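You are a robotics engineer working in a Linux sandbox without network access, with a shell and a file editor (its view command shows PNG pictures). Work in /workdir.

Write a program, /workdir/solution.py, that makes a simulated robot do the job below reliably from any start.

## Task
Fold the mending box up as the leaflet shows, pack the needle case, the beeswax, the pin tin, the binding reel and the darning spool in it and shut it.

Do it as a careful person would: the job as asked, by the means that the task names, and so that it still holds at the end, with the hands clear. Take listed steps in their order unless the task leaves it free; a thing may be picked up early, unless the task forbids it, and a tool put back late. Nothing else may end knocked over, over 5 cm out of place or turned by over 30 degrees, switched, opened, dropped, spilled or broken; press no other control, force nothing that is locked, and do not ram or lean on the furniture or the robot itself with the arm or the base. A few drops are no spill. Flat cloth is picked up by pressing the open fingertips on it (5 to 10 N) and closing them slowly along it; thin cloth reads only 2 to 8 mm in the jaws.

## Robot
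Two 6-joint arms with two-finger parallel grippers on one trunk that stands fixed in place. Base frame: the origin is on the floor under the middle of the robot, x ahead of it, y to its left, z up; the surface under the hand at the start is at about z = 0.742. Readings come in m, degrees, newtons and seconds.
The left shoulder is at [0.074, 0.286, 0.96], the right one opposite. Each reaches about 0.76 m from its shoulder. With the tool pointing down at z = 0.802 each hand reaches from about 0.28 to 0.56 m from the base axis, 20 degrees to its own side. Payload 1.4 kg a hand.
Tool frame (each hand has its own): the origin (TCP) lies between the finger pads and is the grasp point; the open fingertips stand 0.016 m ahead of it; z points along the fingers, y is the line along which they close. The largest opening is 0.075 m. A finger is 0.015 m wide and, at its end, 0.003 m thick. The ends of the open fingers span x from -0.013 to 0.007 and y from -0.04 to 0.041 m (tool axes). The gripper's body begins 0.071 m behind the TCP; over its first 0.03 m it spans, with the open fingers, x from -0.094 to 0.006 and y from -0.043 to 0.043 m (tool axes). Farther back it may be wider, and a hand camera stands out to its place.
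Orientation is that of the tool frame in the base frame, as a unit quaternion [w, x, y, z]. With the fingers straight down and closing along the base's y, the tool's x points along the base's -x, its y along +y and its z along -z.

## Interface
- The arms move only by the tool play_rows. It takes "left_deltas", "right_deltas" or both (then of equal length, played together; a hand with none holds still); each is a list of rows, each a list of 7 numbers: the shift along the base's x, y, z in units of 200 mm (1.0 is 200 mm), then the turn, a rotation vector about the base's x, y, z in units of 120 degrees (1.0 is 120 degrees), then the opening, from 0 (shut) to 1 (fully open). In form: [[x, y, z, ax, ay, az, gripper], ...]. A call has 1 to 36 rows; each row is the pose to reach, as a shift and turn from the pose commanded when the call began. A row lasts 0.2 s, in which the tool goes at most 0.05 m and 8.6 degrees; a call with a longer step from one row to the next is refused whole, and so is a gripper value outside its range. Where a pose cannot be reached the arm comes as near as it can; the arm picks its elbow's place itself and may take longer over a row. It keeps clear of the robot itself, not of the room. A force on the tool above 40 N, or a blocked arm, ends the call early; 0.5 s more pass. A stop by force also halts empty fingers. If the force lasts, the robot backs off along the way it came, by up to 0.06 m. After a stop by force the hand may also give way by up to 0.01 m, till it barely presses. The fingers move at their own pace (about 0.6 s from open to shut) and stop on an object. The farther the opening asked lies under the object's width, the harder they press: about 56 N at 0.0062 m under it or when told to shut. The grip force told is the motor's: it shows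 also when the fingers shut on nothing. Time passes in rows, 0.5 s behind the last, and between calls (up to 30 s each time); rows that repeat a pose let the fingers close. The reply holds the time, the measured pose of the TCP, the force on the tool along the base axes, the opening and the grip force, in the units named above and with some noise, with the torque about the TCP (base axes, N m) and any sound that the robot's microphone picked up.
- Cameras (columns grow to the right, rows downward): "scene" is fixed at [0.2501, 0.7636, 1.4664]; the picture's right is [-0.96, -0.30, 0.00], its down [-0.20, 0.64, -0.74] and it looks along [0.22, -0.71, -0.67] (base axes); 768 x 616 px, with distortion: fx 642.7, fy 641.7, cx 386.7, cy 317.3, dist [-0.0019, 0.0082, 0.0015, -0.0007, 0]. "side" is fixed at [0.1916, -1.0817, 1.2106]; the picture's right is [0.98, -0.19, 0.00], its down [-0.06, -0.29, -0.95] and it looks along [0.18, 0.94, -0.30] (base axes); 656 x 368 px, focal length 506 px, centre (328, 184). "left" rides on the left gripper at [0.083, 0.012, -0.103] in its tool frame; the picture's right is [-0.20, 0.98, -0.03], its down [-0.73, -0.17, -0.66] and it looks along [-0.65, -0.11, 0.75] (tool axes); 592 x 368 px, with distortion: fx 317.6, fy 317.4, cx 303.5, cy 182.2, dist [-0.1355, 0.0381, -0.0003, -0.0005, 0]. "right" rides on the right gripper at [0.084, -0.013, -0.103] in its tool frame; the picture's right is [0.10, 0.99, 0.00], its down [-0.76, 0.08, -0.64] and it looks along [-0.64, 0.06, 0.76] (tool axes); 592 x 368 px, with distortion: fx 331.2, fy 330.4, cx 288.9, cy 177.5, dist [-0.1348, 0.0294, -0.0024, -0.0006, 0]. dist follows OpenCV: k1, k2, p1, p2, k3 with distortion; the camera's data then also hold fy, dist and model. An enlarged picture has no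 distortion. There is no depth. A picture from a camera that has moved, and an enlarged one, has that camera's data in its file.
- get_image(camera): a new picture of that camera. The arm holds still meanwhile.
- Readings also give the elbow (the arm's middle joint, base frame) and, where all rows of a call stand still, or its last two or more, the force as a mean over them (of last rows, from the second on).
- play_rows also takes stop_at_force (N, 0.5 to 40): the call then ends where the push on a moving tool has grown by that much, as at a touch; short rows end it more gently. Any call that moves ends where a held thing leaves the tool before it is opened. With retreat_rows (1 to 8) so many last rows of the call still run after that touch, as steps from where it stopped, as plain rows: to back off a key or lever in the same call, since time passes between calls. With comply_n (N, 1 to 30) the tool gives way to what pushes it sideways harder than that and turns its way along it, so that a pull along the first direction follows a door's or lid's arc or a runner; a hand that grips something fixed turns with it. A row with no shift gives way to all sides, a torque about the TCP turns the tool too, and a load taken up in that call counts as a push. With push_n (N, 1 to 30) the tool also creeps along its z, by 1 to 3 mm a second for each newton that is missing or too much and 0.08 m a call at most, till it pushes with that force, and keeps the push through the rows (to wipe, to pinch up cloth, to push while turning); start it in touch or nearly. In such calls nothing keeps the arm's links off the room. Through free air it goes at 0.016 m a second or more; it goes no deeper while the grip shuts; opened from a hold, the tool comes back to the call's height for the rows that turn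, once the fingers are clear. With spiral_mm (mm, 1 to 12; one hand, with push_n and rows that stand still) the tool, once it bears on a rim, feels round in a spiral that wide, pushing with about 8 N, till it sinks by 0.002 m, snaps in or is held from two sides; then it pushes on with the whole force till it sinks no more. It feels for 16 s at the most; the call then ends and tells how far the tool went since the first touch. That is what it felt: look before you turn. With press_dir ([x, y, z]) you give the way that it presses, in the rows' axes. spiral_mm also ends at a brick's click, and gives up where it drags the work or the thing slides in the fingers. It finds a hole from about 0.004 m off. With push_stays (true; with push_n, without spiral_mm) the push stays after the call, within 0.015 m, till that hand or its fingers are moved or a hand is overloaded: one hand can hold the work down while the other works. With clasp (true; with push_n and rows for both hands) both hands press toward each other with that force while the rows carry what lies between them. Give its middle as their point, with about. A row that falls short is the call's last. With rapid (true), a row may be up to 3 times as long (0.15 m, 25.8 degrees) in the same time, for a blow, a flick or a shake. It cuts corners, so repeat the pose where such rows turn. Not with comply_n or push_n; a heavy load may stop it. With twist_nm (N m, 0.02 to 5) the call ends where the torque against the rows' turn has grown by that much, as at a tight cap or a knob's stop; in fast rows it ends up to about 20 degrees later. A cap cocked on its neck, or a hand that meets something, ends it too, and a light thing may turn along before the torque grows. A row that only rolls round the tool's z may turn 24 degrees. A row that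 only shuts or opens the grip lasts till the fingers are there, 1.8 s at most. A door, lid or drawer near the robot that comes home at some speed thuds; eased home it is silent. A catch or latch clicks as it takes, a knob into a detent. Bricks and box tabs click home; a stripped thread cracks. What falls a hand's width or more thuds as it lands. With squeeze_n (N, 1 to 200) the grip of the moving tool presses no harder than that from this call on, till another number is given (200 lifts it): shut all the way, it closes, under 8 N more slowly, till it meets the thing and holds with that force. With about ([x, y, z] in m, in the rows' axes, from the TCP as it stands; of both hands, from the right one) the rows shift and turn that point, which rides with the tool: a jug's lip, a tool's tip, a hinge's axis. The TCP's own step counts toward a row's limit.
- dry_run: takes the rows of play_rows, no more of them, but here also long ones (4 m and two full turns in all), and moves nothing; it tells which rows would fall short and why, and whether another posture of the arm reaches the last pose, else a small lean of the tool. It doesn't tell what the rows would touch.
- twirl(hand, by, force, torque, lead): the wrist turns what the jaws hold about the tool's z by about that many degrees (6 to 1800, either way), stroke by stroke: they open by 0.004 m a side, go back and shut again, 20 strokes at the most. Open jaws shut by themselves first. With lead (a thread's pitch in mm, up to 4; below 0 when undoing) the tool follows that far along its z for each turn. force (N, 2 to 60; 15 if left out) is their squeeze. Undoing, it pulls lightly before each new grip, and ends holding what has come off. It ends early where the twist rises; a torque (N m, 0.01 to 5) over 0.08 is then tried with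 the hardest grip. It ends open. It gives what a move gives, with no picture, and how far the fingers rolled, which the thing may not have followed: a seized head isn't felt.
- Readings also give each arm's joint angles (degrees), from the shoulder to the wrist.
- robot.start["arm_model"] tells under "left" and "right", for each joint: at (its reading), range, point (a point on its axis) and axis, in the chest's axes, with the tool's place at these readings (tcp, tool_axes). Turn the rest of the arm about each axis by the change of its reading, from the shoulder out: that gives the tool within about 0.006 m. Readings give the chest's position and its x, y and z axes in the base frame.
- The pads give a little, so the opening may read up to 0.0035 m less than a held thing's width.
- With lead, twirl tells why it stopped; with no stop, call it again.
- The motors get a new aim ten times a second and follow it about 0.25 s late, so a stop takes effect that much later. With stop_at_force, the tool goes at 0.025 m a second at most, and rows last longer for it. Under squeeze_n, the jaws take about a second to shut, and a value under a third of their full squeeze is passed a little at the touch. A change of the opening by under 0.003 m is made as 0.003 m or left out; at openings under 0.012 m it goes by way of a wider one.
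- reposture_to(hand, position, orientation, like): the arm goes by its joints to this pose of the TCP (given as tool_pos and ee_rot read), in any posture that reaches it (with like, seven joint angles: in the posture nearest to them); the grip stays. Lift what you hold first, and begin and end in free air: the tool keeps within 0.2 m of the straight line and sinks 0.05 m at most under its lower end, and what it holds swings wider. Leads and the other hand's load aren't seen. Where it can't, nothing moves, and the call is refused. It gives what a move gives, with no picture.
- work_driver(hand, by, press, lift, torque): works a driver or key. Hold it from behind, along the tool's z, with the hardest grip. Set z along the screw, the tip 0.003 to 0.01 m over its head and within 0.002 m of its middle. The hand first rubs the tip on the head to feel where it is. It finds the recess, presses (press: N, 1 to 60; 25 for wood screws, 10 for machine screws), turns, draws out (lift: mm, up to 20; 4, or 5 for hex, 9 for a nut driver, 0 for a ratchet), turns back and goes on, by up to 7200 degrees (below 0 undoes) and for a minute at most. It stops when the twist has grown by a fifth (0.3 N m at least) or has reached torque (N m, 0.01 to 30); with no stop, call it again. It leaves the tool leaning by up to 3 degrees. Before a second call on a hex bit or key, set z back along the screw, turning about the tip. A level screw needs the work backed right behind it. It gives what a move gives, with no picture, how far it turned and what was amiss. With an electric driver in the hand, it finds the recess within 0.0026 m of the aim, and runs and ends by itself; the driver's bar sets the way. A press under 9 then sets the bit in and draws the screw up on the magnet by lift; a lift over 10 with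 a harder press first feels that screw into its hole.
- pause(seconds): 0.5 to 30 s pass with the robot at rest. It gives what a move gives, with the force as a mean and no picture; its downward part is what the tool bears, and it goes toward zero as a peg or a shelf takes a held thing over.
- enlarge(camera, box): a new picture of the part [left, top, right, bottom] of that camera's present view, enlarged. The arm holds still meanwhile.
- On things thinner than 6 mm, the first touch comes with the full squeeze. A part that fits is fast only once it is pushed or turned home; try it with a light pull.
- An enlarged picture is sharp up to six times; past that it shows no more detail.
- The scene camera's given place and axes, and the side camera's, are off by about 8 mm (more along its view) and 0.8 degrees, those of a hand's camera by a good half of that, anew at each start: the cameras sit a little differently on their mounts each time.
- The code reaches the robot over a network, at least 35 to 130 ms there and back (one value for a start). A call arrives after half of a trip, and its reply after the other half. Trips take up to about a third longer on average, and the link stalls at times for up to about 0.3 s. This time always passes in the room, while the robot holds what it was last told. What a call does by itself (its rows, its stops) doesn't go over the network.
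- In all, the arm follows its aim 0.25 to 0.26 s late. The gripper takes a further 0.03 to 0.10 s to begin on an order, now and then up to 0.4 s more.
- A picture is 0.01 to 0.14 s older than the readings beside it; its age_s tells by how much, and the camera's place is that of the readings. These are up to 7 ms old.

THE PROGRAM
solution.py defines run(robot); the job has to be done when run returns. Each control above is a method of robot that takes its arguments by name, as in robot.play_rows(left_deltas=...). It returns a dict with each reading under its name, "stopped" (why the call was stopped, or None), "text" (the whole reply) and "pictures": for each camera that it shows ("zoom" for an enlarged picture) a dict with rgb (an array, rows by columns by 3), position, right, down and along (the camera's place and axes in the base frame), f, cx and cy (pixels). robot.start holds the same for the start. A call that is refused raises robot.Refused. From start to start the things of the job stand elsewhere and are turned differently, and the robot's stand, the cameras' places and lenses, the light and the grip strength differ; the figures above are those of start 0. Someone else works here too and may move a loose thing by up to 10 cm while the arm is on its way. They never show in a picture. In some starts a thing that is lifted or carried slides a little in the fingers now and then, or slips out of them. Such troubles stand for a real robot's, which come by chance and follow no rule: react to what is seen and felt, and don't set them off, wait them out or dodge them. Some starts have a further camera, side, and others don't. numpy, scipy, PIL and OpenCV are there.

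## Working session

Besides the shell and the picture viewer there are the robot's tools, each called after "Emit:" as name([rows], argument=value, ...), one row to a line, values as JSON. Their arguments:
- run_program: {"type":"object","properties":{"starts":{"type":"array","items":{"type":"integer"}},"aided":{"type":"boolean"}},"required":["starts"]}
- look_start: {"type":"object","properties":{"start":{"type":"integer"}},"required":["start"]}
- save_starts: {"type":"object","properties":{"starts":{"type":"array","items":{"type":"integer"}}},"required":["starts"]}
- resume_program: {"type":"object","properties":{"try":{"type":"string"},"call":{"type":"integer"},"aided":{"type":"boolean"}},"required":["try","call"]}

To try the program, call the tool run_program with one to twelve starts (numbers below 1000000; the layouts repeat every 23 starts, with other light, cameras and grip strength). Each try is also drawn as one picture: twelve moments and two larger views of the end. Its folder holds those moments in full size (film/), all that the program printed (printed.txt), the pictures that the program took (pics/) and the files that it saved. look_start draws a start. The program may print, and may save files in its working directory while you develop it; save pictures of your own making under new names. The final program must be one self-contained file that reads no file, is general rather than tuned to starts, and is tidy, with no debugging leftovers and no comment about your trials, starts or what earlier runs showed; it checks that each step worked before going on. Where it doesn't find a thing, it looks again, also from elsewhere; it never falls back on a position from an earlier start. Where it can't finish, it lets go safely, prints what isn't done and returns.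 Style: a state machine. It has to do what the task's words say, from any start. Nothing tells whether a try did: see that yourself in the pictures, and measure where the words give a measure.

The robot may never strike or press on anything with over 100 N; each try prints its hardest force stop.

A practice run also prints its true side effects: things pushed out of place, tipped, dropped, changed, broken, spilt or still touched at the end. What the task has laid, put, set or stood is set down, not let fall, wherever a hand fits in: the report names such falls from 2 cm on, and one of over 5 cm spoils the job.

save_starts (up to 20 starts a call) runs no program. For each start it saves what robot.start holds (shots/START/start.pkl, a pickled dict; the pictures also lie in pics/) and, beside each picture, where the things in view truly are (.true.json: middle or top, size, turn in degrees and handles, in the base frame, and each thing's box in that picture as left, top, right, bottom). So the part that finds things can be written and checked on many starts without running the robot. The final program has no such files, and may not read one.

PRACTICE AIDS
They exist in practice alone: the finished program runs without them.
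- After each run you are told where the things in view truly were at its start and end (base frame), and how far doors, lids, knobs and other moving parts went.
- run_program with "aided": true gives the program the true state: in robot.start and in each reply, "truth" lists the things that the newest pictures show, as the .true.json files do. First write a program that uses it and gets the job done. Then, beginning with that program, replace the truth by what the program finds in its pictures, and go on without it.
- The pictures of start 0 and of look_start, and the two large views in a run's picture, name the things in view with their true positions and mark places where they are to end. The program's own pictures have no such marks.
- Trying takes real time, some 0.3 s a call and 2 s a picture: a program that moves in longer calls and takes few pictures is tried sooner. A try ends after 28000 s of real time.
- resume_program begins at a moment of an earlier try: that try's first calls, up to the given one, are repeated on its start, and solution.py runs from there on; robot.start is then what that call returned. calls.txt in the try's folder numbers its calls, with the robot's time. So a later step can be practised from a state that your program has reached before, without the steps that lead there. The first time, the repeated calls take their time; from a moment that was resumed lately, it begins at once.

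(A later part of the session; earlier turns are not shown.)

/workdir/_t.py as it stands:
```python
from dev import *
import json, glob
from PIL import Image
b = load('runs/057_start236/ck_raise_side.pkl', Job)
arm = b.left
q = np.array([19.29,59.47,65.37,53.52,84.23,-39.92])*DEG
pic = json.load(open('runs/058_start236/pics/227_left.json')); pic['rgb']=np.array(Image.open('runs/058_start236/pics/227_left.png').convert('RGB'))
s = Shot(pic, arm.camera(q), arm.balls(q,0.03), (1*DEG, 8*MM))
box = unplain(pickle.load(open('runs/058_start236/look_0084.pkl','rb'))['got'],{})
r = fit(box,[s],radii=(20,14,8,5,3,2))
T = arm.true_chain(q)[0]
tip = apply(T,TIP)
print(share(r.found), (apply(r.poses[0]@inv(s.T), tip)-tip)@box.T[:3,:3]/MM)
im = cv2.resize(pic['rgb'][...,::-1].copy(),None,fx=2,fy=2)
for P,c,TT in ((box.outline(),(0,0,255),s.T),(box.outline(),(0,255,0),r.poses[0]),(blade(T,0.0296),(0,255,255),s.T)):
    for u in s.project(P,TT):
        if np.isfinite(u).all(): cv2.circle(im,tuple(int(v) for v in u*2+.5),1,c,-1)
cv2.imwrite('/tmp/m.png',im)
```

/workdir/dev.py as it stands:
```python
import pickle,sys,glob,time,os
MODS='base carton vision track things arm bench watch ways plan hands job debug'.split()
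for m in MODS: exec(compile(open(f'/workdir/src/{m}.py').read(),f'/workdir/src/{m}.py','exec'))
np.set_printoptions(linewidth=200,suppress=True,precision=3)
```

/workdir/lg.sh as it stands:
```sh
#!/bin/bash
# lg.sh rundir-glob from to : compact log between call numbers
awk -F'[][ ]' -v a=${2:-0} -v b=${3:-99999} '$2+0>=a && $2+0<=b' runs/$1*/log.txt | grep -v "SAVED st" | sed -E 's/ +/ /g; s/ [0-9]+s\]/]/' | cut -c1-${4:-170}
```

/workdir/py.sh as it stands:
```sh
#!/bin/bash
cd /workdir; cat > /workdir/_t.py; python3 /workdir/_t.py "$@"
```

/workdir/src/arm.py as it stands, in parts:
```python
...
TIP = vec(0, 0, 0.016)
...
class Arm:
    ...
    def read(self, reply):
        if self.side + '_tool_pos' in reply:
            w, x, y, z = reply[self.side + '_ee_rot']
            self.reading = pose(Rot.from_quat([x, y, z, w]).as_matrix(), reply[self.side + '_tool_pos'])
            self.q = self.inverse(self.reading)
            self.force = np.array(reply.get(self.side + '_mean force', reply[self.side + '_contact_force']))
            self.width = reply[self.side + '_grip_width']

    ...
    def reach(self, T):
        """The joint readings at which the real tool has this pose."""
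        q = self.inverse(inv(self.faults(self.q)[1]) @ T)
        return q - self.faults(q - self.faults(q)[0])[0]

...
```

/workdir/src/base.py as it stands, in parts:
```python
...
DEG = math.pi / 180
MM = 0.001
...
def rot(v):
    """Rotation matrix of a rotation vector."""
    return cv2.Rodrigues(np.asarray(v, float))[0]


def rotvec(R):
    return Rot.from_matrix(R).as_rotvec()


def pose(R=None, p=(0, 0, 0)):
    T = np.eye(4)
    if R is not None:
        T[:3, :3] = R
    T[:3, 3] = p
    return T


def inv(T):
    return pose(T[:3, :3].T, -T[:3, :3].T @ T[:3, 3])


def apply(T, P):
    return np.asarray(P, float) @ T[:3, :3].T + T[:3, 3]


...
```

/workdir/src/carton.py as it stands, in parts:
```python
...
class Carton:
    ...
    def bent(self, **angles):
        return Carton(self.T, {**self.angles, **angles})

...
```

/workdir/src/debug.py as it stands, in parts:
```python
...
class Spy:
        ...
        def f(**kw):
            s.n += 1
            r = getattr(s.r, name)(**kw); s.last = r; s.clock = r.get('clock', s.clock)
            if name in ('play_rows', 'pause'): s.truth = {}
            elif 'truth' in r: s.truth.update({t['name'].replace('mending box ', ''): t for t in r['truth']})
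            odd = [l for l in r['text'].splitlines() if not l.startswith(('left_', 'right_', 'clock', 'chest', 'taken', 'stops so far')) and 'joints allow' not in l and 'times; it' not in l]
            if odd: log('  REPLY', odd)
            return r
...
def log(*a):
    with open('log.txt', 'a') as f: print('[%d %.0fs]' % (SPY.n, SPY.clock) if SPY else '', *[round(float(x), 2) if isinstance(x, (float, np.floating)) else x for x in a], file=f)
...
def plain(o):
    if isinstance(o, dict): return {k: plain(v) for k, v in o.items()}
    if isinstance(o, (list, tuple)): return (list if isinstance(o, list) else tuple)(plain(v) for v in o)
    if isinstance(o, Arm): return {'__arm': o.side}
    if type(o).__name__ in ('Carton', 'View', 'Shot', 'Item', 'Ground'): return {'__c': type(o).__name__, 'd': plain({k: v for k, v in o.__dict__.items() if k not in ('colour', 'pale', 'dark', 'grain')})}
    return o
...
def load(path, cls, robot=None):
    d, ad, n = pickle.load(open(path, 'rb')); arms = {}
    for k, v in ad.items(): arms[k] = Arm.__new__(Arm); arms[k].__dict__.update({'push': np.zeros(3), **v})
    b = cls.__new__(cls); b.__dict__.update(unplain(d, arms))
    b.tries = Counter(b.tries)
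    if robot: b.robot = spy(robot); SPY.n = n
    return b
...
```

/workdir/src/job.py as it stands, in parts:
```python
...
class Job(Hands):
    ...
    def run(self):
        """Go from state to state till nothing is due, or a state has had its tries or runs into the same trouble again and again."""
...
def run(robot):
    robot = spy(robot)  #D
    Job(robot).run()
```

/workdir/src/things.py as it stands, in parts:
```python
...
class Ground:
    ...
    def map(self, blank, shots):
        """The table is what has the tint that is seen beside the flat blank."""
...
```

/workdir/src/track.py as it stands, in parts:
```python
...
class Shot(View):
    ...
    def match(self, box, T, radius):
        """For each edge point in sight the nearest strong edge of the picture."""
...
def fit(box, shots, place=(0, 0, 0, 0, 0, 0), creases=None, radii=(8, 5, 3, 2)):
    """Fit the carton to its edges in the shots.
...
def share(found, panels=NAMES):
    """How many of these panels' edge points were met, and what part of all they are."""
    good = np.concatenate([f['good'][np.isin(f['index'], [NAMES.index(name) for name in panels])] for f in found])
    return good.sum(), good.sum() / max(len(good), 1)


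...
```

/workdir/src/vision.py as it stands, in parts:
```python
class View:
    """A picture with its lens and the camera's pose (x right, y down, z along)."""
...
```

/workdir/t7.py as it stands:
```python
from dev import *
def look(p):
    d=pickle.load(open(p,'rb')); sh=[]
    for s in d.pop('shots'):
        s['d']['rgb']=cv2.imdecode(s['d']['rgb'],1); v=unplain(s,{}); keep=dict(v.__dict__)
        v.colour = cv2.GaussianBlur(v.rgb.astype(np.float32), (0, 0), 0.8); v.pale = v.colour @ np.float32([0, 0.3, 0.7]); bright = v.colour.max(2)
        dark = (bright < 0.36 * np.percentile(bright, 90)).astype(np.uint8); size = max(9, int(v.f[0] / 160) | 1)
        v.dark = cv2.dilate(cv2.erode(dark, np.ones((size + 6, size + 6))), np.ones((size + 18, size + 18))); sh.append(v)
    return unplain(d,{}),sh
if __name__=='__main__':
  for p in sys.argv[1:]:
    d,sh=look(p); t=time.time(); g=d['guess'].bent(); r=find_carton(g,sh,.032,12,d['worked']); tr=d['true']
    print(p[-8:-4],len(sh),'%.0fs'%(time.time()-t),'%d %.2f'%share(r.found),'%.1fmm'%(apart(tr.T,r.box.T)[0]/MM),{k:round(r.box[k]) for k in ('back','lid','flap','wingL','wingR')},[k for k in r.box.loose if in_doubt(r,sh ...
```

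View /tmp/m.png

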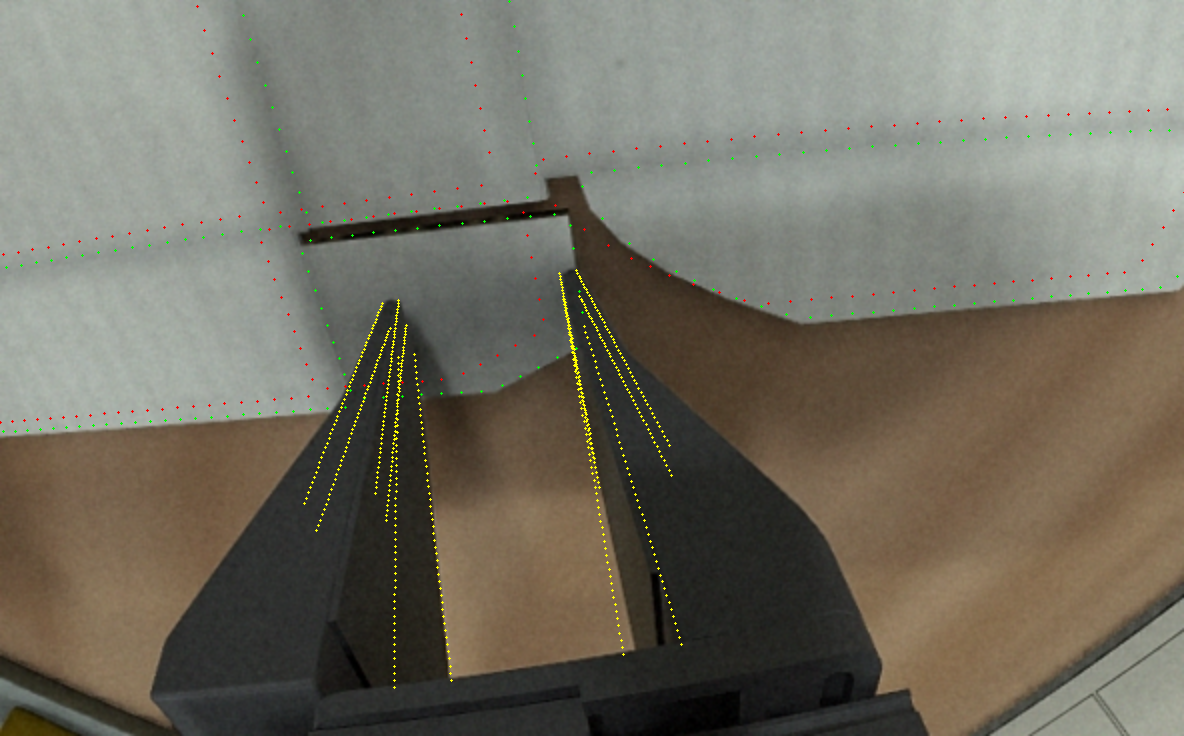

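```bash
cd /workdir && sed -n '140,175p' src/track.py; grep -h " cal " runs/05[67]*/log.txt | sed -E 's/ +/ /g' | cut -c1-200; cat > t11.py <<'EOF'
from t7 import *
import glob, re
from multiprocessing import Pool
def one(d):
    b = load(d+'/ck_raise_side.pkl', Job); out=[]
    L = open(d+'/log.txt').read().splitlines(); last=None
    for l in L:
        m = re.match(r'\[(\d+) .*== (\w+) (\w+)', l)
        if m: last = m[2], m[3]
        m = re.match(r'\[(\d+) .*glance', l)
        if m and last[1] in ('left','right'):
            k, sh = look(d+'/look_%04d.pkl'%int(m[1]))
            if len(sh) <= len(b.fixed): continue
            s = sh[-1]; arm = getattr(b,last[1])
            T = s.T @ inv(arm.mount @ pose(rot(arm.errors[11:14]), arm.errors[14:17])); tip = apply(T,TIP)
            s.slack = np.repeat((0.8*DEG, 5*MM),3)
            r = fit(k['guess'].bent(),[s],radii=(20,14,8,5,3,2))
            c,p = share(r.found)
            out.append((d[-3:], int(m[1]), last, c, p, (apply(r.poses[0]@inv(s.T), tip)-tip)/MM))
    return out
if __name__=='__main__':
    R = Pool(2).map(one, sorted(glob.glob(sys.argv[1])))
    pickle.dump(R, open('/tmp/t11.pkl','wb'))
    for o in R:
        print(o[0][0], ' '.join('%s%s%.0f'%(x[2][1][0].upper(), '' if x[4]>.75 and x[3]>40 else '?', np.linalg.norm(x[5])) for x in o))
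EOF
time ./py.sh <<'EOF'
import subprocess
print(subprocess.run("python3 t11.py 'runs/05[67]_*'",shell=True,capture_output=True,text=True).stdout[-6000:])
EOF
```

```text
        step = np.zeros(len(free))
        for scale in (radius, radius / 2, radius / 4, radius / 4):
            w = strong / (1 + ((r + J @ step) / scale) ** 2) / max(1.0, radius / 3) ** 2
            known = J.T @ (J * w[:, None]) + np.eye(len(free))
            step = -np.linalg.solve(known, J.T @ (w * r) + x[free])
        x[free] += step
    model, poses = carton(x), cameras(x)
    for shot, T, f in zip(shots, poses, found):
        f['good'] = f['strong'] & (np.abs(shot.misses(model, T, f)) < 1.2)
    doubt = np.zeros(len(x))
    doubt[free] = np.sqrt(np.diag(np.linalg.inv(known))) * spread[free]
    return Fit(model, poses, found, dict(zip(creases, doubt[6:]), floor=np.linalg.norm(doubt[2:5] * (0.1, 1, 1)) / MM))


def share(found, panels=NAMES):
    """How many of these panels' edge points were met, and what part of all they are."""
    good = np.concatenate([f['good'][np.isin(f['index'], [NAMES.index(name) for name in panels])] for f in found])
    return good.sum(), good.sum() / max(len(good), 1)


def search_blank(shot, height, cell=3 * MM):
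    """The flat blank's pose on a level plane, searched for over the whole table."""
    Y, X = np.meshgrid(np.arange(-0.6, 0.9, cell), np.arange(-0.1, 1.1, cell))
    U = shot.project(np.stack([X, Y, np.full_like(X, height)], -1))
    b = cv2.GaussianBlur(np.log(sample(shot.pale, U) + 12), (0, 0), 1.5)
    G = np.dstack([cv2.Sobel(b, -1, 0, 1), cv2.Sobel(b, -1, 1, 0)]) / 8
    G = G / (np.linalg.norm(G, axis=2, keepdims=True) + 0.015) * (shot.inside(U, 8) & (sample(shot.dark, U) == 0))[..., None]
    spectrum, best = np.fft.rfft2(G, axes=(0, 1)), (-np.inf, None)
    for yaw in np.arange(-180, 180, 2) * DEG:
        R, pattern = rot(UP * yaw), np.zeros(G.shape)
        ij = np.round(EDGE_AT[IS_CUT] @ R.T / cell).astype(int)
        pattern[ij[:, 0], ij[:, 1]] = -(EDGE_OUT[IS_CUT] @ R.T)[:, :2]
        score = np.fft.irfft2((spectrum * np.conj(np.fft.rfft2(pattern, axes=(0, 1)))).sum(2), X.shape)
        k = np.unravel_index(score.argmax(), X.shape)
        if score[k] > best[0]:
            best = score[k], Carton(pose(R, (X[k], Y[k], height)))
[32 50s] cal left 11 [0.38 0.52 0.94 0.48 0.45 0.81 0.4 0.4 0.42 0.59 0.38] [ 0.45 0.42 0.86 2.59 -0.86 -0.56 -0. -0.63] [ 16.1 -12.28 -1.38] [-0.16 0.24 0.17] [ 1.84 -0.96 -9.36]
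[56 92s] cal right 11 [1.08 0.41 1.44 1.27 0.41 0.45 1.11 0.57 0.92 1.01 0.39] [-0.33 0.4 0.18 0.83 0.25 -3.45 0.19 -0.35] [ -0.5 -13.1 -3.16] [-0.05 0.04 0.02] [-3.8 -0.56 -0.07]
[32 53s] cal left 11 [0.44 0.72 0.49 0.72 0.28 0.57 0.26 0.71 0.64 0.47 0.42] [ 0.31 0.2 0.89 -1.79 1.41 1.95 -0.12 -0.78] [ 6.28 -9.92 -2.64] [0.04 0.26 0.14] [ 2.1 -1.56 -0.24]
[56 98s] cal right 11 [1.02 0.61 0.74 0.68 0.42 0.96 1.18 0.63 1.35 0.56 0.61] [-0.64 1.59 -0.28 -5.53 -0.46 -1.83 0.3 -0.61] [-12.92 -6.29 2.96] [-0.23 0.39 0.24] [ 1.81 -0.96 4.28]
[32 51s] cal left 11 [0.7 0.66 0.35 0.62 0.52 0.43 1.16 0.41 0.54 0.66 0.5 ] [-0.91 1.05 0.26 -3.15 -0.73 0.15 -0.13 -0.85] [-19.13 -3.96 12.27] [-0.31 -0.11 -0.11] [ 1.27 -0.67 -10.13]
[59 98s] cal right 11 [0.37 1.2 0.79 1.1 0.55 1.07 1.11 1.13 0.78 0.85 0.72] [ 0.15 0.91 -0.37 2.87 -1.37 -4.52 0.01 -0.75] [10.27 -6.03 4.39] [-0.38 0.14 -0.08] [5.23 2.55 1.42]
[32 50s] cal left 11 [0.63 0.34 0.5 1.06 0.37 0.48 0.67 0.66 0.51 0.54 1.16] [ 0.73 1.31 0.45 1.42 0.68 -2.76 -0.28 -1.35] [ -6.55 -10.69 6.32] [-0. 0.03 0.03] [ 2.53 2.52 -4.03]
[56 91s] cal right 11 [0.64 0.57 0.63 0.66 1.35 0.45 0.74 0.63 0.96 0.64 1.27] [-0.57 1.19 -0.03 1.98 0.54 -2.65 -0.14 -1.39] [-15.89 -5.54 3.59] [0.24 0.3 0.15] [-0.29 -0.22 0.44]
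[41 53s] cal left 11 [0.53 0.37 0.8 0.56 1.02 0.53 0.53 1.85 0.66 0.49 0.53] [-0.39 -0.23 0.25 -3.92 -0.4 1.73 0.07 -0.09] [-12.47 6.06 3.94] [0.06 0.23 0.13] [ 0.51 -0.48 -6.69]
[65 98s] cal right 11 [0.88 1.15 0.68 0.67 0.59 0.65 0.65 0.68 0.56 1.08 0.87] [ 0.63 1.73 -0.24 -0.45 1.27 0.69 0.53 -0.89] [3.86 6.24 5.83] [-0.12 -0.62 -0.47] [-1.37 -1.56 -4.8 ]
[32 54s] cal left 11 [0.76 0.36 0.82 0.65 0.37 0.53 0.5 0.78 0.79 0.55 0.51] [ 0.23 1.1 0.14 -1.83 0.64 -3.02 0.13 -1.15] [ -6.66 -17.13 -5.72] [-0.1 -0.47 -0.18] [-4.97 1.93 -6.2 ]
[59 99s] cal right 11 [0.83 0.76 1.05 0.46 0.64 0.71 0.41 0.67 0.9 1.43 0.69] [-0.22 1.15 -0.3 0.71 -0.88 2.91 0.08 -0.85] [ 1. -19.47 -6.03] [0.35 0.02 0. ] [2.75 3.16 3.77]
[32 50s] cal left 11 [0.51 0.45 0.53 0.66 0.4 0.71 0.52 0.78 1.17 0.37 0.74] [-0.57 1.02 0.42 -0.2 -2.25 -3.34 0.04 -1.39] [ 1.95 -11.26 -0.25] [0.18 0.06 0.21] [-4.61 -5.08 0.92]
[59 94s] cal right 11 [1.14 0.64 1.16 0.56 0.95 0.96 0.89 0.9 1.4 1.22 1.19] [-0.2 0.78 0.16 1.02 0.58 -2.83 -0.08 -0.78] [ 3.48 -9.04 -0.41] [0.88 0.36 0.22] [ 0.35 -0.97 3.23]
[38 49s] cal left 9 [1.07 0.66 0.66 0.58 0.49 0.57 0.49 0.45 0.46] [ 0.36 0.3 1.02 6.26 1.49 -0.85 0.54 -0.39] [31.79 -7.4 4.66] [0.1 0.26 0.25] [ 0. -3.39 -0.57]
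[62 90s] cal right 11 [1.03 0.34 0.9 0.58 0.38 0.54 0.45 0.79 0.7 0.37 0.57] [ 0.34 1.34 0.69 -1.13 1.16 -0.04 0.51 -0.82] [-0.49 0.75 9.45] [ 0.03 -0.16 -0.13] [ 0.35 -3.17 -6.2 ]
[32 49s] cal left 11 [0.68 0.39 0.52 1.06 0.52 0.8 0.56 1.32 0.74 0.92 0.49] [-0.39 0.43 0.87 -4.06 -2.97 2.74 0.11 -0.71] [ 0.08 6.93 -4.93] [-0.01 0.09 -0.07] [ 4.55 -2.08 1.48]
[56 90s] cal right 11 [0.67 0.52 0.51 0.47 0.73 0.41 0.63 0.42 0.54 0.52 0.41] [-0.82 1.35 0.23 2.6 -2.43 -4.75 -0.15 -0.82] [21.74 -2.39 -6.77] [ 0.33 -0.18 -0.27] [ 3.49 -3.54 1.24]
[32 52s] cal left 11 [0.58 0.46 0.9 0.55 0.39 0.48 0.58 0.49 0.33 0.33 0.35] [-0.59 0.95 0.15 0.09 -1.29 1.29 0.13 -1.24] [ 7.81 -8.93 -7.03] [-0.45 -0.26 -0.22] [-0.92 -2.74 -1.19]
[56 96s] cal right 11 [0.86 0.85 0.81 0.44 0.61 0.63 1.17 0.5 0.78 0.75 1. ] [-0.31 1.87 0.16 1.91 -1.82 0.67 0.19 -1.37] [ 19.43 -14.25 -3.93] [ 0.31 -0.06 0.01] [-3.34 -6.87 5.46]
[32 50s] cal left 11 [0.5 0.52 0.66 0.51 0.57 0.32 1.02 1.14 0.76 0.56 0.51] [ 0.13 0.85 0.1 1.97 -1.27 -0.89 0.22 -1.14] [16.76 -0.07 -4.84] [ 0.17 -0. 0.05] [ -0.98 0.86 -13.6 ]
[56 92s] cal right 11 [0.56 0.51 0.62 0.45 0.64 0.84 0.43 0.59 0.7 1.2 0.39] [ 0.18 1.3 0.06 1.33 2. -3.14 0.02 -1.07] [11.93 0.64 -1.37] [-0.24 0.46 0.22] [4.2 1.52 4.82]
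[35 51s] cal left 10 [0.48 0.49 0.43 0.53 0.62 0.66 0.68 0.53 0.73 0.47] [ 1.09 0.9 -0.25 -0.25 1.5 -0.56 -0.19 -0.84] [ 2.78 9.07 -2.76] [-0.38 0.41 0.34] [ 0.45 -0.05 -9.48]
[62 94s] cal right 10 [0.54 0.93 0.46 0.85 0.59 0.5 0.38 0.47 0.66 0.73] [-0.13 0.9 0.48 0.36 1.09 -0.3 0.18 -0.78] [ 1.85 10.02 1.34] [ 0.2 -0.11 -0.2 ] [ 5.39 1.24 -2.84]
[32 47s] cal left 11 [0.43 0.45 0.64 0.5 0.49 0.58 0.39 0.54 0.88 0.39 0.44] [-0.34 0.8 0.24 -0.49 0.36 -1.4 -0.09 -1.35] [ -6.63 -16.5 -2.01] [-0.24 -0.28 -0.29] [5.3 2.1 4.22]
[59 91s] cal right 11 [0.6 1.05 0.72 1.06 0.99 0.55 0.98 0.74 0.71 1.3 0.24] [ 0.94 1.3 0.17 -3.58 2.15 1.74 0.1 -1.26] [-16.35 -13.89 3.18] [-0.25 -0.3 -0.16] [ -3.18 5.11 -19.33]
[32 54s] cal left 11 [0.48 0.7 0.61 0.8 0.81 0.83 0.33 0.63 0.82 0.98 0.41] [-1.04 0.63 0.33 -5.92 -1.38 -1.37 0.13 -0.98] [-21.16 -7.5 3. ] [-0.04 0.28 0.23] [ 0.31 -0.91 -8.12]
[59 96s] cal right 11 [0.47 0.56 0.83 0.37 0.75 1.63 0.4 0.43 0.97 1.37 0.61] [ 0.28 2.34 0.15 1.14 0.49 4.4 0.67 -1.93] [10.76 -5.8 -0.54] [ 0.07 -0.29 -0.13] [ 1.64 -2.24 -8.13]
[89 140s] cal left 11 [0.77 0.38 0.54 0.85 0.95 0.54 0.56 0.46 0.98 0.26 0.55] [-1.06 0.05 0.19 -5.37 -1.13 -1.31 0.13 -0.87] [-20.83 -8.6 -0.79] [-0.07 0.25 0.21] [ 0.41 -1.11 -8.18]
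[113 184s] cal right 11 [0.47 0.72 0.79 0.61 0.89 0.55 0.57 0.94 0.76 0.76 0.75] [ 0.26 1. 0.62 -0.04 -0.17 4.69 -0.82 -1.53] [ 9.38 -10.95 4.97] [ 0.15 -0.17 -0.05] [ 2.01 -4.81 -2.45]
[32 52s] cal left 11 [0.87 1.33 0.55 0.54 0.64 0.43 0.73 0.43 1.17 0.78 0.88] [ 0.09 0.78 0.61 1.16 1.39 -1.38 0.27 -1.31] [ 5.62 -7.04 -0.18] [-0.12 0.51 0.4 ] [0.53 0. 0.27]
[56 96s] cal right 11 [0.61 0.8 0.84 1.05 0.67 0.61 0.39 0.73 1.17 0.46 1.05] [ 0.21 0.62 0.15 1.19 -0.57 0.02 -0.1 -0.81] [ 7.82 -6.09 -0.6 ] [ 0.09 -0.07 0.01] [-3.7 -0.33 3.71]
[35 51s] cal left 11 [1.12 0.78 1.51 0.41 0.65 0.8 1. 0.88 0.53 0.45 0.62] [-0.69 1.01 -0.41 1.27 0.56 0.61 -0.13 -1.25] [ -6.92 -11.54 -0.79] [-0.11 -0.01 -0.11] [ 5.36 -2.24 -11.09]
[59 94s] cal right 11 [0.69 0.5 0.48 0.63 0.62 1.06 0.87 0.81 0.52 0.7 0.54] [ 0.51 1.06 0.24 1. -1.69 -3. 0.02 -0.96] [ 6.6 -12.76 2.5 ] [ 0.39 -0.11 -0.15] [-0.14 -2.05 3.67]
[89 139s] cal left 11 [0.64 0.22 0.71 1.1 0.62 0.42 0.73 0.67 0.89 0.4 0.73] [-0.76 0.81 -0.59 1.41 0.6 0.54 -0.07 -0.9 ] [ -6.6 -12.84 -0.8 ] [-0.17 -0.07 -0.15] [ 5.35 -2.52 -11.9 ]
[113 179s] cal right 11 [0.52 1.15 0.69 1.45 0.52 1.33 0.84 0.74 0.61 1.48 0.82] [ 0.58 0.32 0.27 0.92 -1.75 -3.09 -0.57 -0.38] [ 6.65 -15.55 3.11] [ 0.37 -0.11 -0.16] [ 0.36 -1.51 4.65]
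[32 47s] cal left 11 [0.95 0.39 0.68 0.62 0.48 0.4 0.37 0.61 0.75 0.47 0.55] [-0.35 0.6 -0.09 1.87 -0.53 0.33 0.12 -0.86] [19.14 -4.66 0.57] [-0.05 -0.01 -0.07] [ 2.93 -2.61 0.7 ]
[56 89s] cal right 11 [0.84 0.7 0.8 0.84 0.53 1.1 0.51 0.72 1.28 0.8 0.55] [ 0.06 2.43 0.15 1.72 -0.04 -1.2 -0.08 -2.07] [23.03 -6.4 5.3 ] [-0.34 0.56 0.32] [-1.06 0.99 1.31]
[32 51s] cal left 11 [0.31 0.61 0.79 0.94 0.36 0.71 0.71 0.75 0.85 0.64 0.67] [-0.85 0.86 0.09 -1.58 -0.36 -0.27 -0.11 -0.93] [-17.16 -8.98 -2.53] [-0.04 0.06 0.01] [ 2.37 3.05 -2.03]
[56 92s] cal right 11 [0.72 0.59 0.57 0.35 0.48 0.5 0.76 0.45 0.65 0.58 0.6 ] [ 0.16 1.23 0.15 -0.58 -2.52 -0.17 0.06 -1.19] [ -3.21 -15.09 -2.13] [0.02 0.4 0.3 ] [3.61 3.8 1.28]
[38 58s] cal left 11 [0.58 0.54 0.39 0.69 0.72 0.67 0.58 0.76 1.61 1.26 1.18] [ 0.5 0.69 -0.02 6. -0.76 2.09 -0.14 -1.05] [32.09 4.15 -5.84] [0.27 0.1 0.07] [-0.23 4.72 -5.47]
[62 106s] cal right 11 [0.94 0.88 0.86 0.81 0.64 1.13 0.95 0.8 1.29 0.28 0.74] [-0.29 1.41 -0.34 -3.24 0.75 0.08 -0.03 -1.15] [-10.44 -0.43 2.27] [-0.13 0.23 0.21] [-2.78 -1.93 6.55]
[32 55s] cal left 11 [0.39 0.36 0.7 0.67 0.69 1.03 0.5 0.38 0.52 0.85 0.75] [ 0.09 0.15 0.46 -0.67 0.01 4.12 -0.02 -0.63] [-0.12 4.16 6.3 ] [-0.06 0.33 0.19] [-1.29 -2.78 -6.22]
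[60 102s] cal right 11 [1.44 1.38 0.59 0.5 0.68 0.59 0.74 0.7 0.32 0.51 0.51] [-0.52 1.31 0.05 -2.59 -0.03 1.19 0.11 -0.99] [-13.85 1.32 9.37] [-0.15 -0.04 0.02] [-1.54 6.28 0.59]
[50 63s] cal left 10 [0.58 0.75 1.68 2.14 0.91 1.32 0.84 0.94 0.6 1.12 0.83] [ 0.53 2.18 -1.4 4.2 -0.88 -0.56 -0.18 -1.53] [21.16 8.29 -6.93] [-0.38 0.29 0.11] [4.25 0.11 0.13]
[83 110s] cal right 11 [1.82 0.43 1.03 1.42 1.1 1.56 1.54 1.02 0.62 0.72 0.97] [-0.51 0.9 -0.01 0.68 -0.05 -3.72 -0.19 -0.8 ] [ 7.38 7.76 -2.11] [ 0.18 -0.22 -0.3 ] [ 2.42 1.83 -1.08]
[95 108s] cal left 11 [1.49 1.26 1.77 2.04 1.01 0.76 1.11 0.94 1.36 0.47 0.71 1.42] [ 0.6 1.12 -0.85 8.15 1.93 -0.74 0.3 -1.07] [30.58 0.53 -5.59] [-0.01 0.17 0.11] [ 3.47 -3.13 1.82]
[119 151s] cal right 11 [0.94 0.51 1.1 0.42 0.35 0.86 0.5 0.32 0.5 0.96 0.69] [ 0.13 0.89 0.1 -0.82 0.61 -0.17 -0.26 -0.93] [-0. 5.78 2.52] [ 0.07 -0.31 -0.19] [-1.45 3.11 -5.78]
[32 51s] cal left 11 [0.73 0.59 0.63 0.71 0.64 0.41 0.35 1.01 1.24 0.69 0.71] [-0.23 0.88 0.74 -4.13 -2.91 3.02 0.06 -0.9 ] [-17.5 6.15 -1.82] [0.16 0.31 0.18] [-0.15 -2.04 0.67]
[59 100s] cal right 11 [0.65 0.51 0.59 0.39 0.52 1.2 0.7 0.62 0.73 0.59 0.61] [-0.98 1.57 -0.39 3.01 -2.49 -4.52 -0.07 -0.97] [ 1.27 -4.8 -7.61] [-0.2 -0.03 -0.13] [-0.78 -5.46 12.19]
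[35 53s] cal left 10 [0.73 0.47 0.66 0.83 0.6 0.69 0.78 0.61 0.75 0.66] [ 0.79 0.6 0.05 -0.37 1.33 -0.47 -0.14 -0.73] [-21.19 -2.77 -3.44] [ 0.09 -0.04 -0.03] [ 0.27 -2.73 6.27]
[59 97s] cal right 11 [0.77 0.84 0.66 0.62 1.19 0.99 0.74 0.58 0.37 0.75 0.92] [-0.06 1.07 0.11 0.79 0.9 -0.47 0.23 -1.21] [-20.59 -1.51 -4.58] [0.04 0.3 0.24] [ 0.52 0.38 -2.28]
216 L2 L2 L2 L2 L1 L2 L1 L2 L2 R2 L1 L2 L1 L0 L2 R2 L2 R2 L2 L4 L1 L3 R?2 L3 L2 L?8 L?4 L3
217 L1 L1 L3 L1 L1 L1 L2 L1 L2 L1 L1 L1 L2 L1 R1 L2 R1 L2 L1 L0 L1 R7 L3 L2 L2 L?4 L2 L1 L2 L2 L3 L3 L1 L?1 L1 L?2 L14 R?8 L2
218 L1 L1 L1 L1 L1 L1 L1 R3 L1 L1 L2 L2 L3 R2 L2 R1 L2 L3 L2 L1 R3 L3 L1 L2 L5 L?2 R2 L?9 L3 L?4 L3 L3 R6 L4
219 L2 L2 L1 L2 L1 L1 L1 L1 L1 L2 L2 L2 L1 L2 R1 L1 L3 L1 R2 L2 L1 L1 L4 L2 R?4 L2 L0 L1 L2 L2 R1 L2 R1 L3 L1 L2 R5 L2
220 L2 L0 L2 L1 L2 L2 L2 L2 L8 L3 L3 L1 R2 L2 R0 L1 L1 L3 L1 R5 L4 L2 L3 L5 L9 R4 L?10 L?7 L3 L?5 R?1 L4
221 L1 L2 L1 L1 L2 L1 L1 L1 L2 L3 L1 L4 L2 R?4 L2 R3 L1 L1 L1 R6 L?4 L2 L2 L4 L3 L?6 L1 R2 L1 L?3 L1 R3 L3
222 L1 L1 R2 R2 R3 R1 R1 L2 L1 L1 L1 L1 L2 L3 L1 R1 R1 L1 L1 L2 L1 L3 R5 L10 L?4 L1 L1 L?3 L1 L1 L?2 L14

real	0m48.106s
user	1m25.758s
sys	0m1.157s
```

```bash
cd /workdir && ./py.sh <<'EOF'
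import pickle, numpy as np
np.set_printoptions(precision=1,suppress=True)
R=pickle.load(open('/tmp/t11.pkl','rb'))
for o in R[7:]:
    if o: print(o[0][0], ' '.join('%s%s%.0f'%(x[2][1][0].upper(), '' if x[4]>.75 and x[3]>40 else '?', np.linalg.norm(x[5])) for x in o))
for o in R:
    if o and o[0][0]=='236':
        for x in o[:10]: print(x)
EOF
./lg.sh 057_start236 0 75; grep -c . runs/057_start236/calls.txt; sed -n 8,40p runs/057_start236/calls.txt | tr '\n' ';'
```

```text
224 L2 L1 L3 R1 L1 R1 L2 R2 L2 L1 L1 L2 R?2 L2 L2 L1 L2 L2 L2 L1 L2 L1 L2
225 L2 L2 L1 L1 L3 L1 L1 L2 R3 L2 R?3 L2 L2 L1 L1 L2 L2 L1 L1 L2 L?8 L4 R?2 L7 R5 L?10 L3 L?9 R?5 L1 L3 L?3 L1 R?1 L5
226 L1 L1 R2 L1 L1 L1 L2 R1 L2 R2 L2 R1 L2 R1 L1 L2 L1 L1 L2 L1 L2 L7 L2 L2 L1 R1 L1 L3 L2 R?4 L3 L3
227 L1 L1 R0 L1 L2 L1 R1 L1 L2 L1 L3 R2 L2 R2 L1 R1 L2 L2 L2 L2 R1 L3 L?1 L1 L2 L5 L1 L2 L5 L1 L2 L5 L1 L2 L6 L1 L2 L5 L1 L2
228 L1 L1 L?1 L2 L1 L1 L1 L1 L3 L1 L1 L2 L1 L?2 L1 R1 L1 R1 L1 L1 L1 L?2 L3 L1 L2 L4 L2 R?16 L1 R?3 L2 R3 L3 L?2 L2 L?8 L?7 L4 L3 R10 L5
229 L2 L2 L1 L13 L6 L2 L2 L4 L4 L2 L2 L4 L1 L9 L1 R2 L6 R3 L2 L2 L1 L2 L2 R2 L1 L4 L2 L4 L3 L6 L1 L?4 L4 L5 L4 L1 R3 L?7
232 L2 L1 L1 R2 R2 L2 R2 L1 L1 R2 R1 R2 L2 L3 L1 L?4 L?2 L?7 L2 L1 L3 L2 L1 L0 L1 R4 L2 L1 L2 L3 L1 L1 L?4 L4 L?4 L4 R2 L1 L?3 L?6 L?2 L3 R1 L?6
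233 L1 L1 L2 L1 L1 L1 L1 L1 L0 L1 L2 L?7 R2 L2 R2 L1 L2 L1 R4 L1 L2 L3 L3 L3 L2 L0 L3 L1 R3 L?2 R10
234 L1 L1 L1 L2 L1 L2 L1 L3 L1 L3 L1 L2 L2 L1 L3 R1 L2 R1 L4 L2 L1 L?4 R1 L1 L3 L3 L2 L2 L1 L2 L1 R2 L3 L1 L?4 R?5 L2
235 L1 L1 L1 L1 L2 L1 L1 L2 L2 L2 L2 L4 R2 L2 L2 L1 R1 L1 L2 L?1 L2 R4 L?1 L?1 L1 L3 L?4 L4 L?8 R1 L3 L?6 L?7 R?2 L1
236 L4 L1 L2 L2 L1 L9 L9 L10 L10 L9 L10 L10 L10 L9 L9 L10 L10 L9
237 L1 L2 L?1 L3 L2 L2 L0 L2 L2 L2 L1 L1 L1 R1 L1 R1 L1 L3 L1 L1 L1 R2 L1 L1 L2 L3 L5 L2 L7 L3 L3 L3 L4 L?3 R3 L4
239 L2 L3 L2 L1 L1 L2 L1 L1 L1 L1 L1 L2 L1 L2 L2 L0 L1 L3 L1 L2 L1 L10 L3 L1 L2 L2 R2 L1 R1 L1 L2 L0 L2 R3 L2 L2 L1 L6 L1 L4 L3 L?6 L2 L?3 L?4 R3 L10 R4
246 L10 L11 L5 L3 L2 L1 R1 L2 L6 L3 L18 L21 L?2 R1 L3 L2 L3 R1 L2 R2 L2 L6 L3 L7 R3 L?7 L4 L1 L1 L?4 L8 L3 L15 L7 L?2
247 L1 L1 L2 R1 L2 R2 L2 L1 L1 L2 L2 R0 L2 R3 L2 L1 L2 L2 L2 L?2 R3 L2 L9 L3 L2 L3 L5 L2 L2 L?5 R3 L1 R?3
250 L1 L?1 R1 L2 R1 L2 R1 L2 L2 L3 L2 R1 L2 R1 L2 R1 L3 L2 L2 R3 L2 L2 L1 L1 L1 L2 L?4 L2 L1 L5 L?6 L4 R3 L5
('236', 82, ('ear_lift', 'left'), np.int64(104), np.float64(0.9904761904761905), array([-3.8, -1.8, -1.3]))
('236', 100, ('towing', 'left'), np.int64(90), np.float64(0.989010989010989), array([-0.9, -0.3, -0.6]))
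('236', 115, ('side_fold', 'left'), np.int64(129), np.float64(0.8716216216216216), array([-1.4, -0.9, -0.6]))
('236', 139, ('side_fold', 'left'), np.int64(158), np.float64(0.9404761904761905), array([-1.2, -1.6, -0.5]))
('236', 160, ('carrying', 'left'), np.int64(114), np.float64(0.8976377952755905), array([ 0.4,  0.5, -0.6]))
('236', 181, ('ear_lift', 'left'), np.int64(96), np.float64(1.0), array([-8. , -2.5, -3.1]))
('236', 203, ('ear_lift', 'left'), np.int64(94), np.float64(0.9894736842105263), array([-8.3, -1.8, -3.4]))
('236', 225, ('ear_lift', 'left'), np.int64(92), np.float64(0.9787234042553191), array([-9.2, -3.3, -3.7]))
('236', 247, ('ear_lift', 'left'), np.int64(96), np.float64(1.0), array([-8.6, -3.5, -3.6]))
('236', 269, ('ear_lift', 'left'), np.int64(94), np.float64(0.9894736842105263), array([-8.1, -3.6, -2.4]))
[3] blank scene 441 0.99
[5] register scene 454 1.0
[7] register side 394 1.0
[38] cal left 11 [0.58 0.54 0.39 0.69 0.72 0.67 0.58 0.76 1.61 1.26 1.18] [ 0.5 0.69 -0.02 6. -0.76 2.09 -0.14 -1.05] [32.09 4.15 -5.84] [0.27 0.1 0.07] [-0.23 4.72 -5.47
[62] cal right 11 [0.94 0.88 0.86 0.81 0.64 1.13 0.95 0.8 1.29 0.28 0.74] [-0.29 1.41 -0.34 -3.24 0.75 0.08 -0.03 -1.15] [-10.44 -0.43 2.27] [-0.13 0.23 0.21] [-2.78 -1.9
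[75] items 5
[75] SAVED raise_side
455
8 8.6 s get_image;9 16.3 s play_rows;10 16.4 s get_image;11 18.4 s play_rows;12 18.5 s get_image;13 21.6 s play_rows;14 21.6 s get_image;15 24.7 s play_rows;16 24.8 s get_image;17 29.0 s play_rows;18 29.0 s get_image;19 33.3 s play_rows;20 33.4 s get_image;21 37.1 s play_rows;22 37.2 s get_image;23 42.2 s play_rows;24 42.3 s get_image;25 44.8 s play_rows;26 44.9 s get_image;27 47.8 s play_rows;28 47.9 s get_image;29 48.5 s enlarge;30 49.4 s play_rows;31 49.4 s get_image;32 52.3 s play_rows;33 52.4 s get_image;34 53.1 s enlarge;35 54.0 s play_rows;36 54.0 s get_image;37 57.9 s play_rows;38 58.0 s enlarge;39 67.1 s play_rows;40 67.1 s get_image;
```

```bash
cd /workdir && cat > t12.py <<'EOF'
from t7 import *
import glob, re
from multiprocessing import Pool
def one(d):
    """all sightings (q, shot, box, found) per arm: calibration shots, then glances"""
    b = load(d+'/ck_raise_side.pkl', Job); out={'left':[], 'right':[]}
    def add(kind, s, box):
        arm = min(b.arms, key=lambda a: abs(b.lenses[a.side]['f']-s.f[0]))
        if abs(b.lenses[arm.side]['f']-s.f[0])>1e-6: return
        T = s.T @ inv(arm.mount @ pose(rot(arm.errors[11:14]), arm.errors[14:17])); tip = apply(T,TIP); q = arm.reach(T)
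        s.slack = np.repeat((0.8*DEG, 6*MM),3)
        r = fit(box,[s],radii=(30,20,14,8,5,3,2)); c,p = share(r.found); f = r.found[0]
        v = View.__new__(Shot); v.__dict__.update({k: getattr(s,k) for k in ('f','c','dist','T','w','h')})
        out[arm.side].append(dict(kind=kind,q=q,shot=plain(v),box=plain(box),found={k: x[f['good']][::2] for k,x in f.items()},c=c,p=p,e=(apply(r.poses[0]@inv(s.T), tip)-tip)/MM, rot=rotvec((r.poses[0]@inv(s.T))[:3,:3])/DEG, tip=tip))
    k, sh = look(d+'/ground.pkl')
    for s in sh: add('cal', s, k['box'].bent())
    for l in open(d+'/log.txt').read().splitlines():
        m = re.match(r'\[(\d+) .*== (\w+) (\w+)', l)
        if m: last = m[2]
        m = re.match(r'\[(\d+) .*(glance|survey)', l)
        if m:
            k, sh = look(d+'/look_%04d.pkl'%int(m[1]))
            if len(sh) > len(b.fixed): add('%s %s'%(m[1], last if m[2]=='glance' else 'survey'), sh[-1], (k['true'] or k['got']).bent())
    return d, out
if __name__=='__main__':
    pickle.dump(dict(Pool(2).map(one, sorted(glob.glob(sys.argv[1])))), open('/tmp/t12.pkl','wb'))
EOF
cat py.sh; time python3 t12.py 'runs/05[67]_*' ; ./py.sh <<'EOF'
import pickle, numpy as np
np.set_printoptions(precision=1,suppress=True,linewidth=200)
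R=pickle.load(open('/tmp/t12.pkl','rb'))
for d in ('runs/057_start236','runs/057_start246'):
    for s in R[d]['left'][:34 if '246' in d else 24]: print('%-16s'%s['kind'], (s['q']*57.3).round().astype(int), (s['tip']*100).round().astype(int), s['c'], '%.2f'%s['p'], s['e'], s['rot'])
EOF
```

```text
#!/bin/bash
cd /workdir; cat > /workdir/_t.py; python3 /workdir/_t.py "$@"
cal              [ -22    3  131   61   86 -106] [24 39 85] 216 1.00 [-0.4 -0.5  0.2] [0.1 0.  0.4]
cal              [ -6  28  99  53  80 -99] [44 34 83] 279 1.00 [ 0.5 -0.2 -0.4] [-0.  -0.1  0.1]
cal              [  7  15 125  44 124 -20] [32 39 85] 133 0.99 [-0.4 -0.5  0.1] [ 0.2 -0.   0.1]
cal              [ 5 52 91 81 70 11] [30 21 83] 184 0.98 [-1.1  0.1 -0.3] [ 0.2 -0.3  0. ]
cal              [ 65   4 123  63 124  36] [23 18 90] 257 1.00 [ 0.6  0.3 -0.4] [-0.3  0.1 -0. ]
cal              [ -8   7 136  23  84  45] [35 29 81] 132 0.99 [-0.2 -1.1 -0.6] [ 0.6 -0.1  0.1]
cal              [ 52  39 112  72 116  56] [22 21 82] 156 0.99 [0.6 0.7 0.2] [-0.1  0.1 -0.1]
cal              [  8  29 117  35  62  58] [36 14 81] 129 0.99 [ 0.3  0.1 -0.1] [ 0.2 -0.1 -0. ]
cal              [ 6 40 76 76 75 64] [43 18 88] 234 1.00 [-2.3 -1.5 -1.5] [ 0.4  0.  -0.2]
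cal              [  1   3 134  58  80  82] [24 22 85] 146 0.99 [ 0.8 -0.5 -0.7] [ 0.2 -0.1 -0.2]
cal              [ 44  15 128  16 128 111] [40 11 82] 220 1.00 [ 1.2  1.4 -0.7] [ 0.3 -0.   0.3]
cal              [-28  33  69  82  66  47] [45 37 97] 207 1.00 [ 1.1  1.8 -2. ] [0.3 0.1 0.3]
cal              [15 29 72 75 66 67] [42 10 98] 295 1.00 [ 1.3 -0.1 -2. ] [ 0.3 -0.   0. ]
82 ear_lift      [-8 48 81 53 94 67] [49 33 77] 104 0.99 [-3.8 -1.8 -1.4] [ 0.1  0.4 -0.1]
100 towing       [ -5  40  91  44  91 -17] [46 34 79] 89 0.98 [ 0.3 -1.2 -0.6] [ 0.2 -0.  -0.3]
115 side_fold    [-40  58  81  70  45 -72] [39 42 77] 127 0.87 [ 0.6 -0.5 -0.6] [0.1 0.1 0. ]
131 survey       [ 18  34  90  81 108 -55] [36 30 90] 158 0.85 [0.8 0.2 0. ] [-0.1  0.2 -0.1]
133 survey       [ 68  26 101  82  96 -14] [18 14 91] 119 1.00 [ 0.6  0.6 -0.1] [-0.   0.3 -0.5]
135 survey       [ 12  -7 135  63  58  34] [19 16 92] 120 1.00 [ 0.9  1.2 -1. ] [-0.1 -0.3 -0.4]
139 side_fold    [-39  44  99  60  42 -66] [37 38 80] 156 0.93 [ 0.1 -1.9 -0.5] [ 0.1 -0.   0.1]
160 carrying     [ -8  10 125  39  87   1] [33 32 83] 111 0.87 [ 0.5  0.4 -0.8] [ 0.1 -0.2 -0. ]
181 ear_lift     [ 19  58  62  59  84 -40] [50 17 77] 95 1.00 [-8.6 -3.8 -3.4] [-0.1  0.  -1. ]
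203 ear_lift     [ 20  58  62  59  84 -40] [50 16 77] 94 0.99 [-9.  -3.  -3.7] [-0.2  0.2 -0.8]
225 ear_lift     [ 19  59  61  59  84 -40] [50 17 77] 92 0.98 [-9.9 -4.7 -4. ] [-0.1  0.2 -0.9]
cal              [ -16   26  119   52  101 -101] [30 44 81] 87 1.00 [ 0.4 -2.5 -0.8] [ 0.1 -0.1  0.1]
cal              [ 46  43 104  73 124 -97] [37 22 84] 155 1.00 [-0.9  0.5 -0.6] [-0.5  0.3  0. ]
cal              [-26  22 131   5 122 -84] [33 57 81] 73 0.86 [-0.7 -1.9  3.2] [ 0.2 -0.2 -0.1]
cal              [ -1  37  83  60  82 -78] [47 33 84] 187 1.00 [-3.   1.4 -0.1] [ 0.  -0.4 -0.1]
cal              [ 35   9 140  15 105  -8] [32 21 79] 167 0.99 [0.5 1.  0.4] [-0.2  0.2  0. ]
cal              [-21  16 114  64 124  31] [25 45 90] 147 1.00 [ 0.1 -2.   0.7] [0.5 0.1 0.2]
cal              [  2  23 110  57  91  51] [33 26 84] 220 1.00 [0.9 0.7 0.7] [-0.1  0.   0.1]
cal              [ -5  31 110  57  62  77] [36 20 84] 171 0.99 [ 0.2 -0.7  0.8] [-0.1  0.1 -0.1]
cal              [ -15   11  128    6  129 -100] [41 54 91] 165 0.93 [ 0.5 -3.3  1.5] [ 0.8 -0.3 -0.2]
cal              [-24  40  83  58 115 -63] [39 56 86] 199 1.00 [-0.4 -1.1  0.8] [ 0.4 -0.1 -0.2]
cal              [ 11  19 114  46 104  60] [37 26 83] 268 1.00 [0.6 0.7 0.2] [-0.2  0.1  0.2]
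cal              [ 19  12  96  76 127 -43] [ 38  35 101] 276 1.00 [ 1.8 -0.2 -1.5] [-0.  -0.3  0.1]
cal              [ 52  15  95  62 135 -78] [ 42  13 101] 213 1.00 [ 1.6 -0.5 -2.9] [-0.1  0.1  0. ]
139 ear_lift     [-24  57  66  50  80 -10] [49 46 76] 103 1.00 [-8.6  4.8 -0.6] [0.3 0.2 0.1]
161 ear_lift     [-24  58  63  53  80 -11] [50 46 77] 105 0.99 [-10.    4.9  -0.1] [0.2 0.3 0.1]
180 towing       [-13  43  85  44  88 -90] [51 44 79] 160 1.00 [-5.   2.5  1.2] [ 0.2 -0.4  0.7]
200 ear_lift     [-30  27 121  28  81 -25] [33 43 76] 200 0.98 [-1.5 -1.1  2.5] [ 0.7 -0.1  0.8]
216 towing       [-34  14 131  27  89  62] [33 41 79] 119 0.98 [-3.1 -1.9  1.4] [0.3 0.  0.5]
231 side_fold    [-55  36 118  11  39 -12] [38 48 77] 117 0.95 [-3.1 -1.6  1.2] [ 1.  -0.1  0.6]
265 side_fold    [ -9  -6 159  -8  65 -90] [37 31 80] 174 0.92 [-0.8 -2.   2.1] [ 0.5 -1.   0.7]
283 carrying     [ 22  41  81  47  91 -37] [49 17 82] 158 0.92 [-4.9  3.1  1. ] [-0.2  0.4  0.4]
301 side_fold    [-37  67  59  64  35 -45] [49 44 77] 109 0.96 [ 0.3  2.5 -1.6] [ 0.6 -0.2  0.2]
321 side_fold    [-17  63  45  70  75 -42] [52 41 80] 151 0.91 [-15.8   7.4  -0.4] [0.3 0.2 0. ]
338 carrying     [  0  64  38  73  85 -48] [56 32 83] 178 0.74 [-16.    7.4   1.2] [ 0.3  0.7 -0.1]
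357 ear_fold     [-51  45  99  47  53  60] [39 46 80] 16 0.44 [-2.9 -1.3  1.9] [ 0.4 -0.8 -0.3]
420 carrying     [-20  34  94  56  85 104] [45 37 82] 140 0.95 [-1.   0.6  1.9] [-0.1 -0.5  0.6]
441 ear_fold     [-38  48  82  62  87   5] [34 49 80] 65 0.96 [-1.8  0.   1. ] [0.3 0.1 0.5]
472 carrying     [ 12  29 103  50  94  56] [38 22 82] 144 0.95 [-0.2  1.9  0.8] [-0.2  0.2  0.4]
524 carrying     [-35  17 119  35  79   9] [34 43 82] 152 0.83 [-3.   0.3  1.1] [0.5 0.  0.4]
573 rocking      [ -11  -12  149   28   65 -103] [31 31 82] 164 0.95 [ 1.2 -0.7  0.4] [ 0.5 -0.8  0.2]
590 carrying     [-2 36 89 41 87 85] [52 27 82] 129 0.98 [-5.6  2.6  0.5] [-0.2  0.1 -0.1]
606 carrying     [ 14   4 135  39  86 -79] [31 28 82] 100 0.89 [ 1.9 -1.3 -1.3] [-0.8 -0.7  0.2]
625 carrying     [ 10  45  73  57  87 -84] [52 26 82] 143 0.73 [-7.5  3.1 -1.3] [-0.5  0.2  0.3]
707 carrying     [  0  30  99  44  87 -56] [44 33 82] 102 0.73 [0.7 1.9 4.9] [ 1.  -0.7  0.4]
real	1m52.567s
user	3m21.443s
sys	0m2.265s
```

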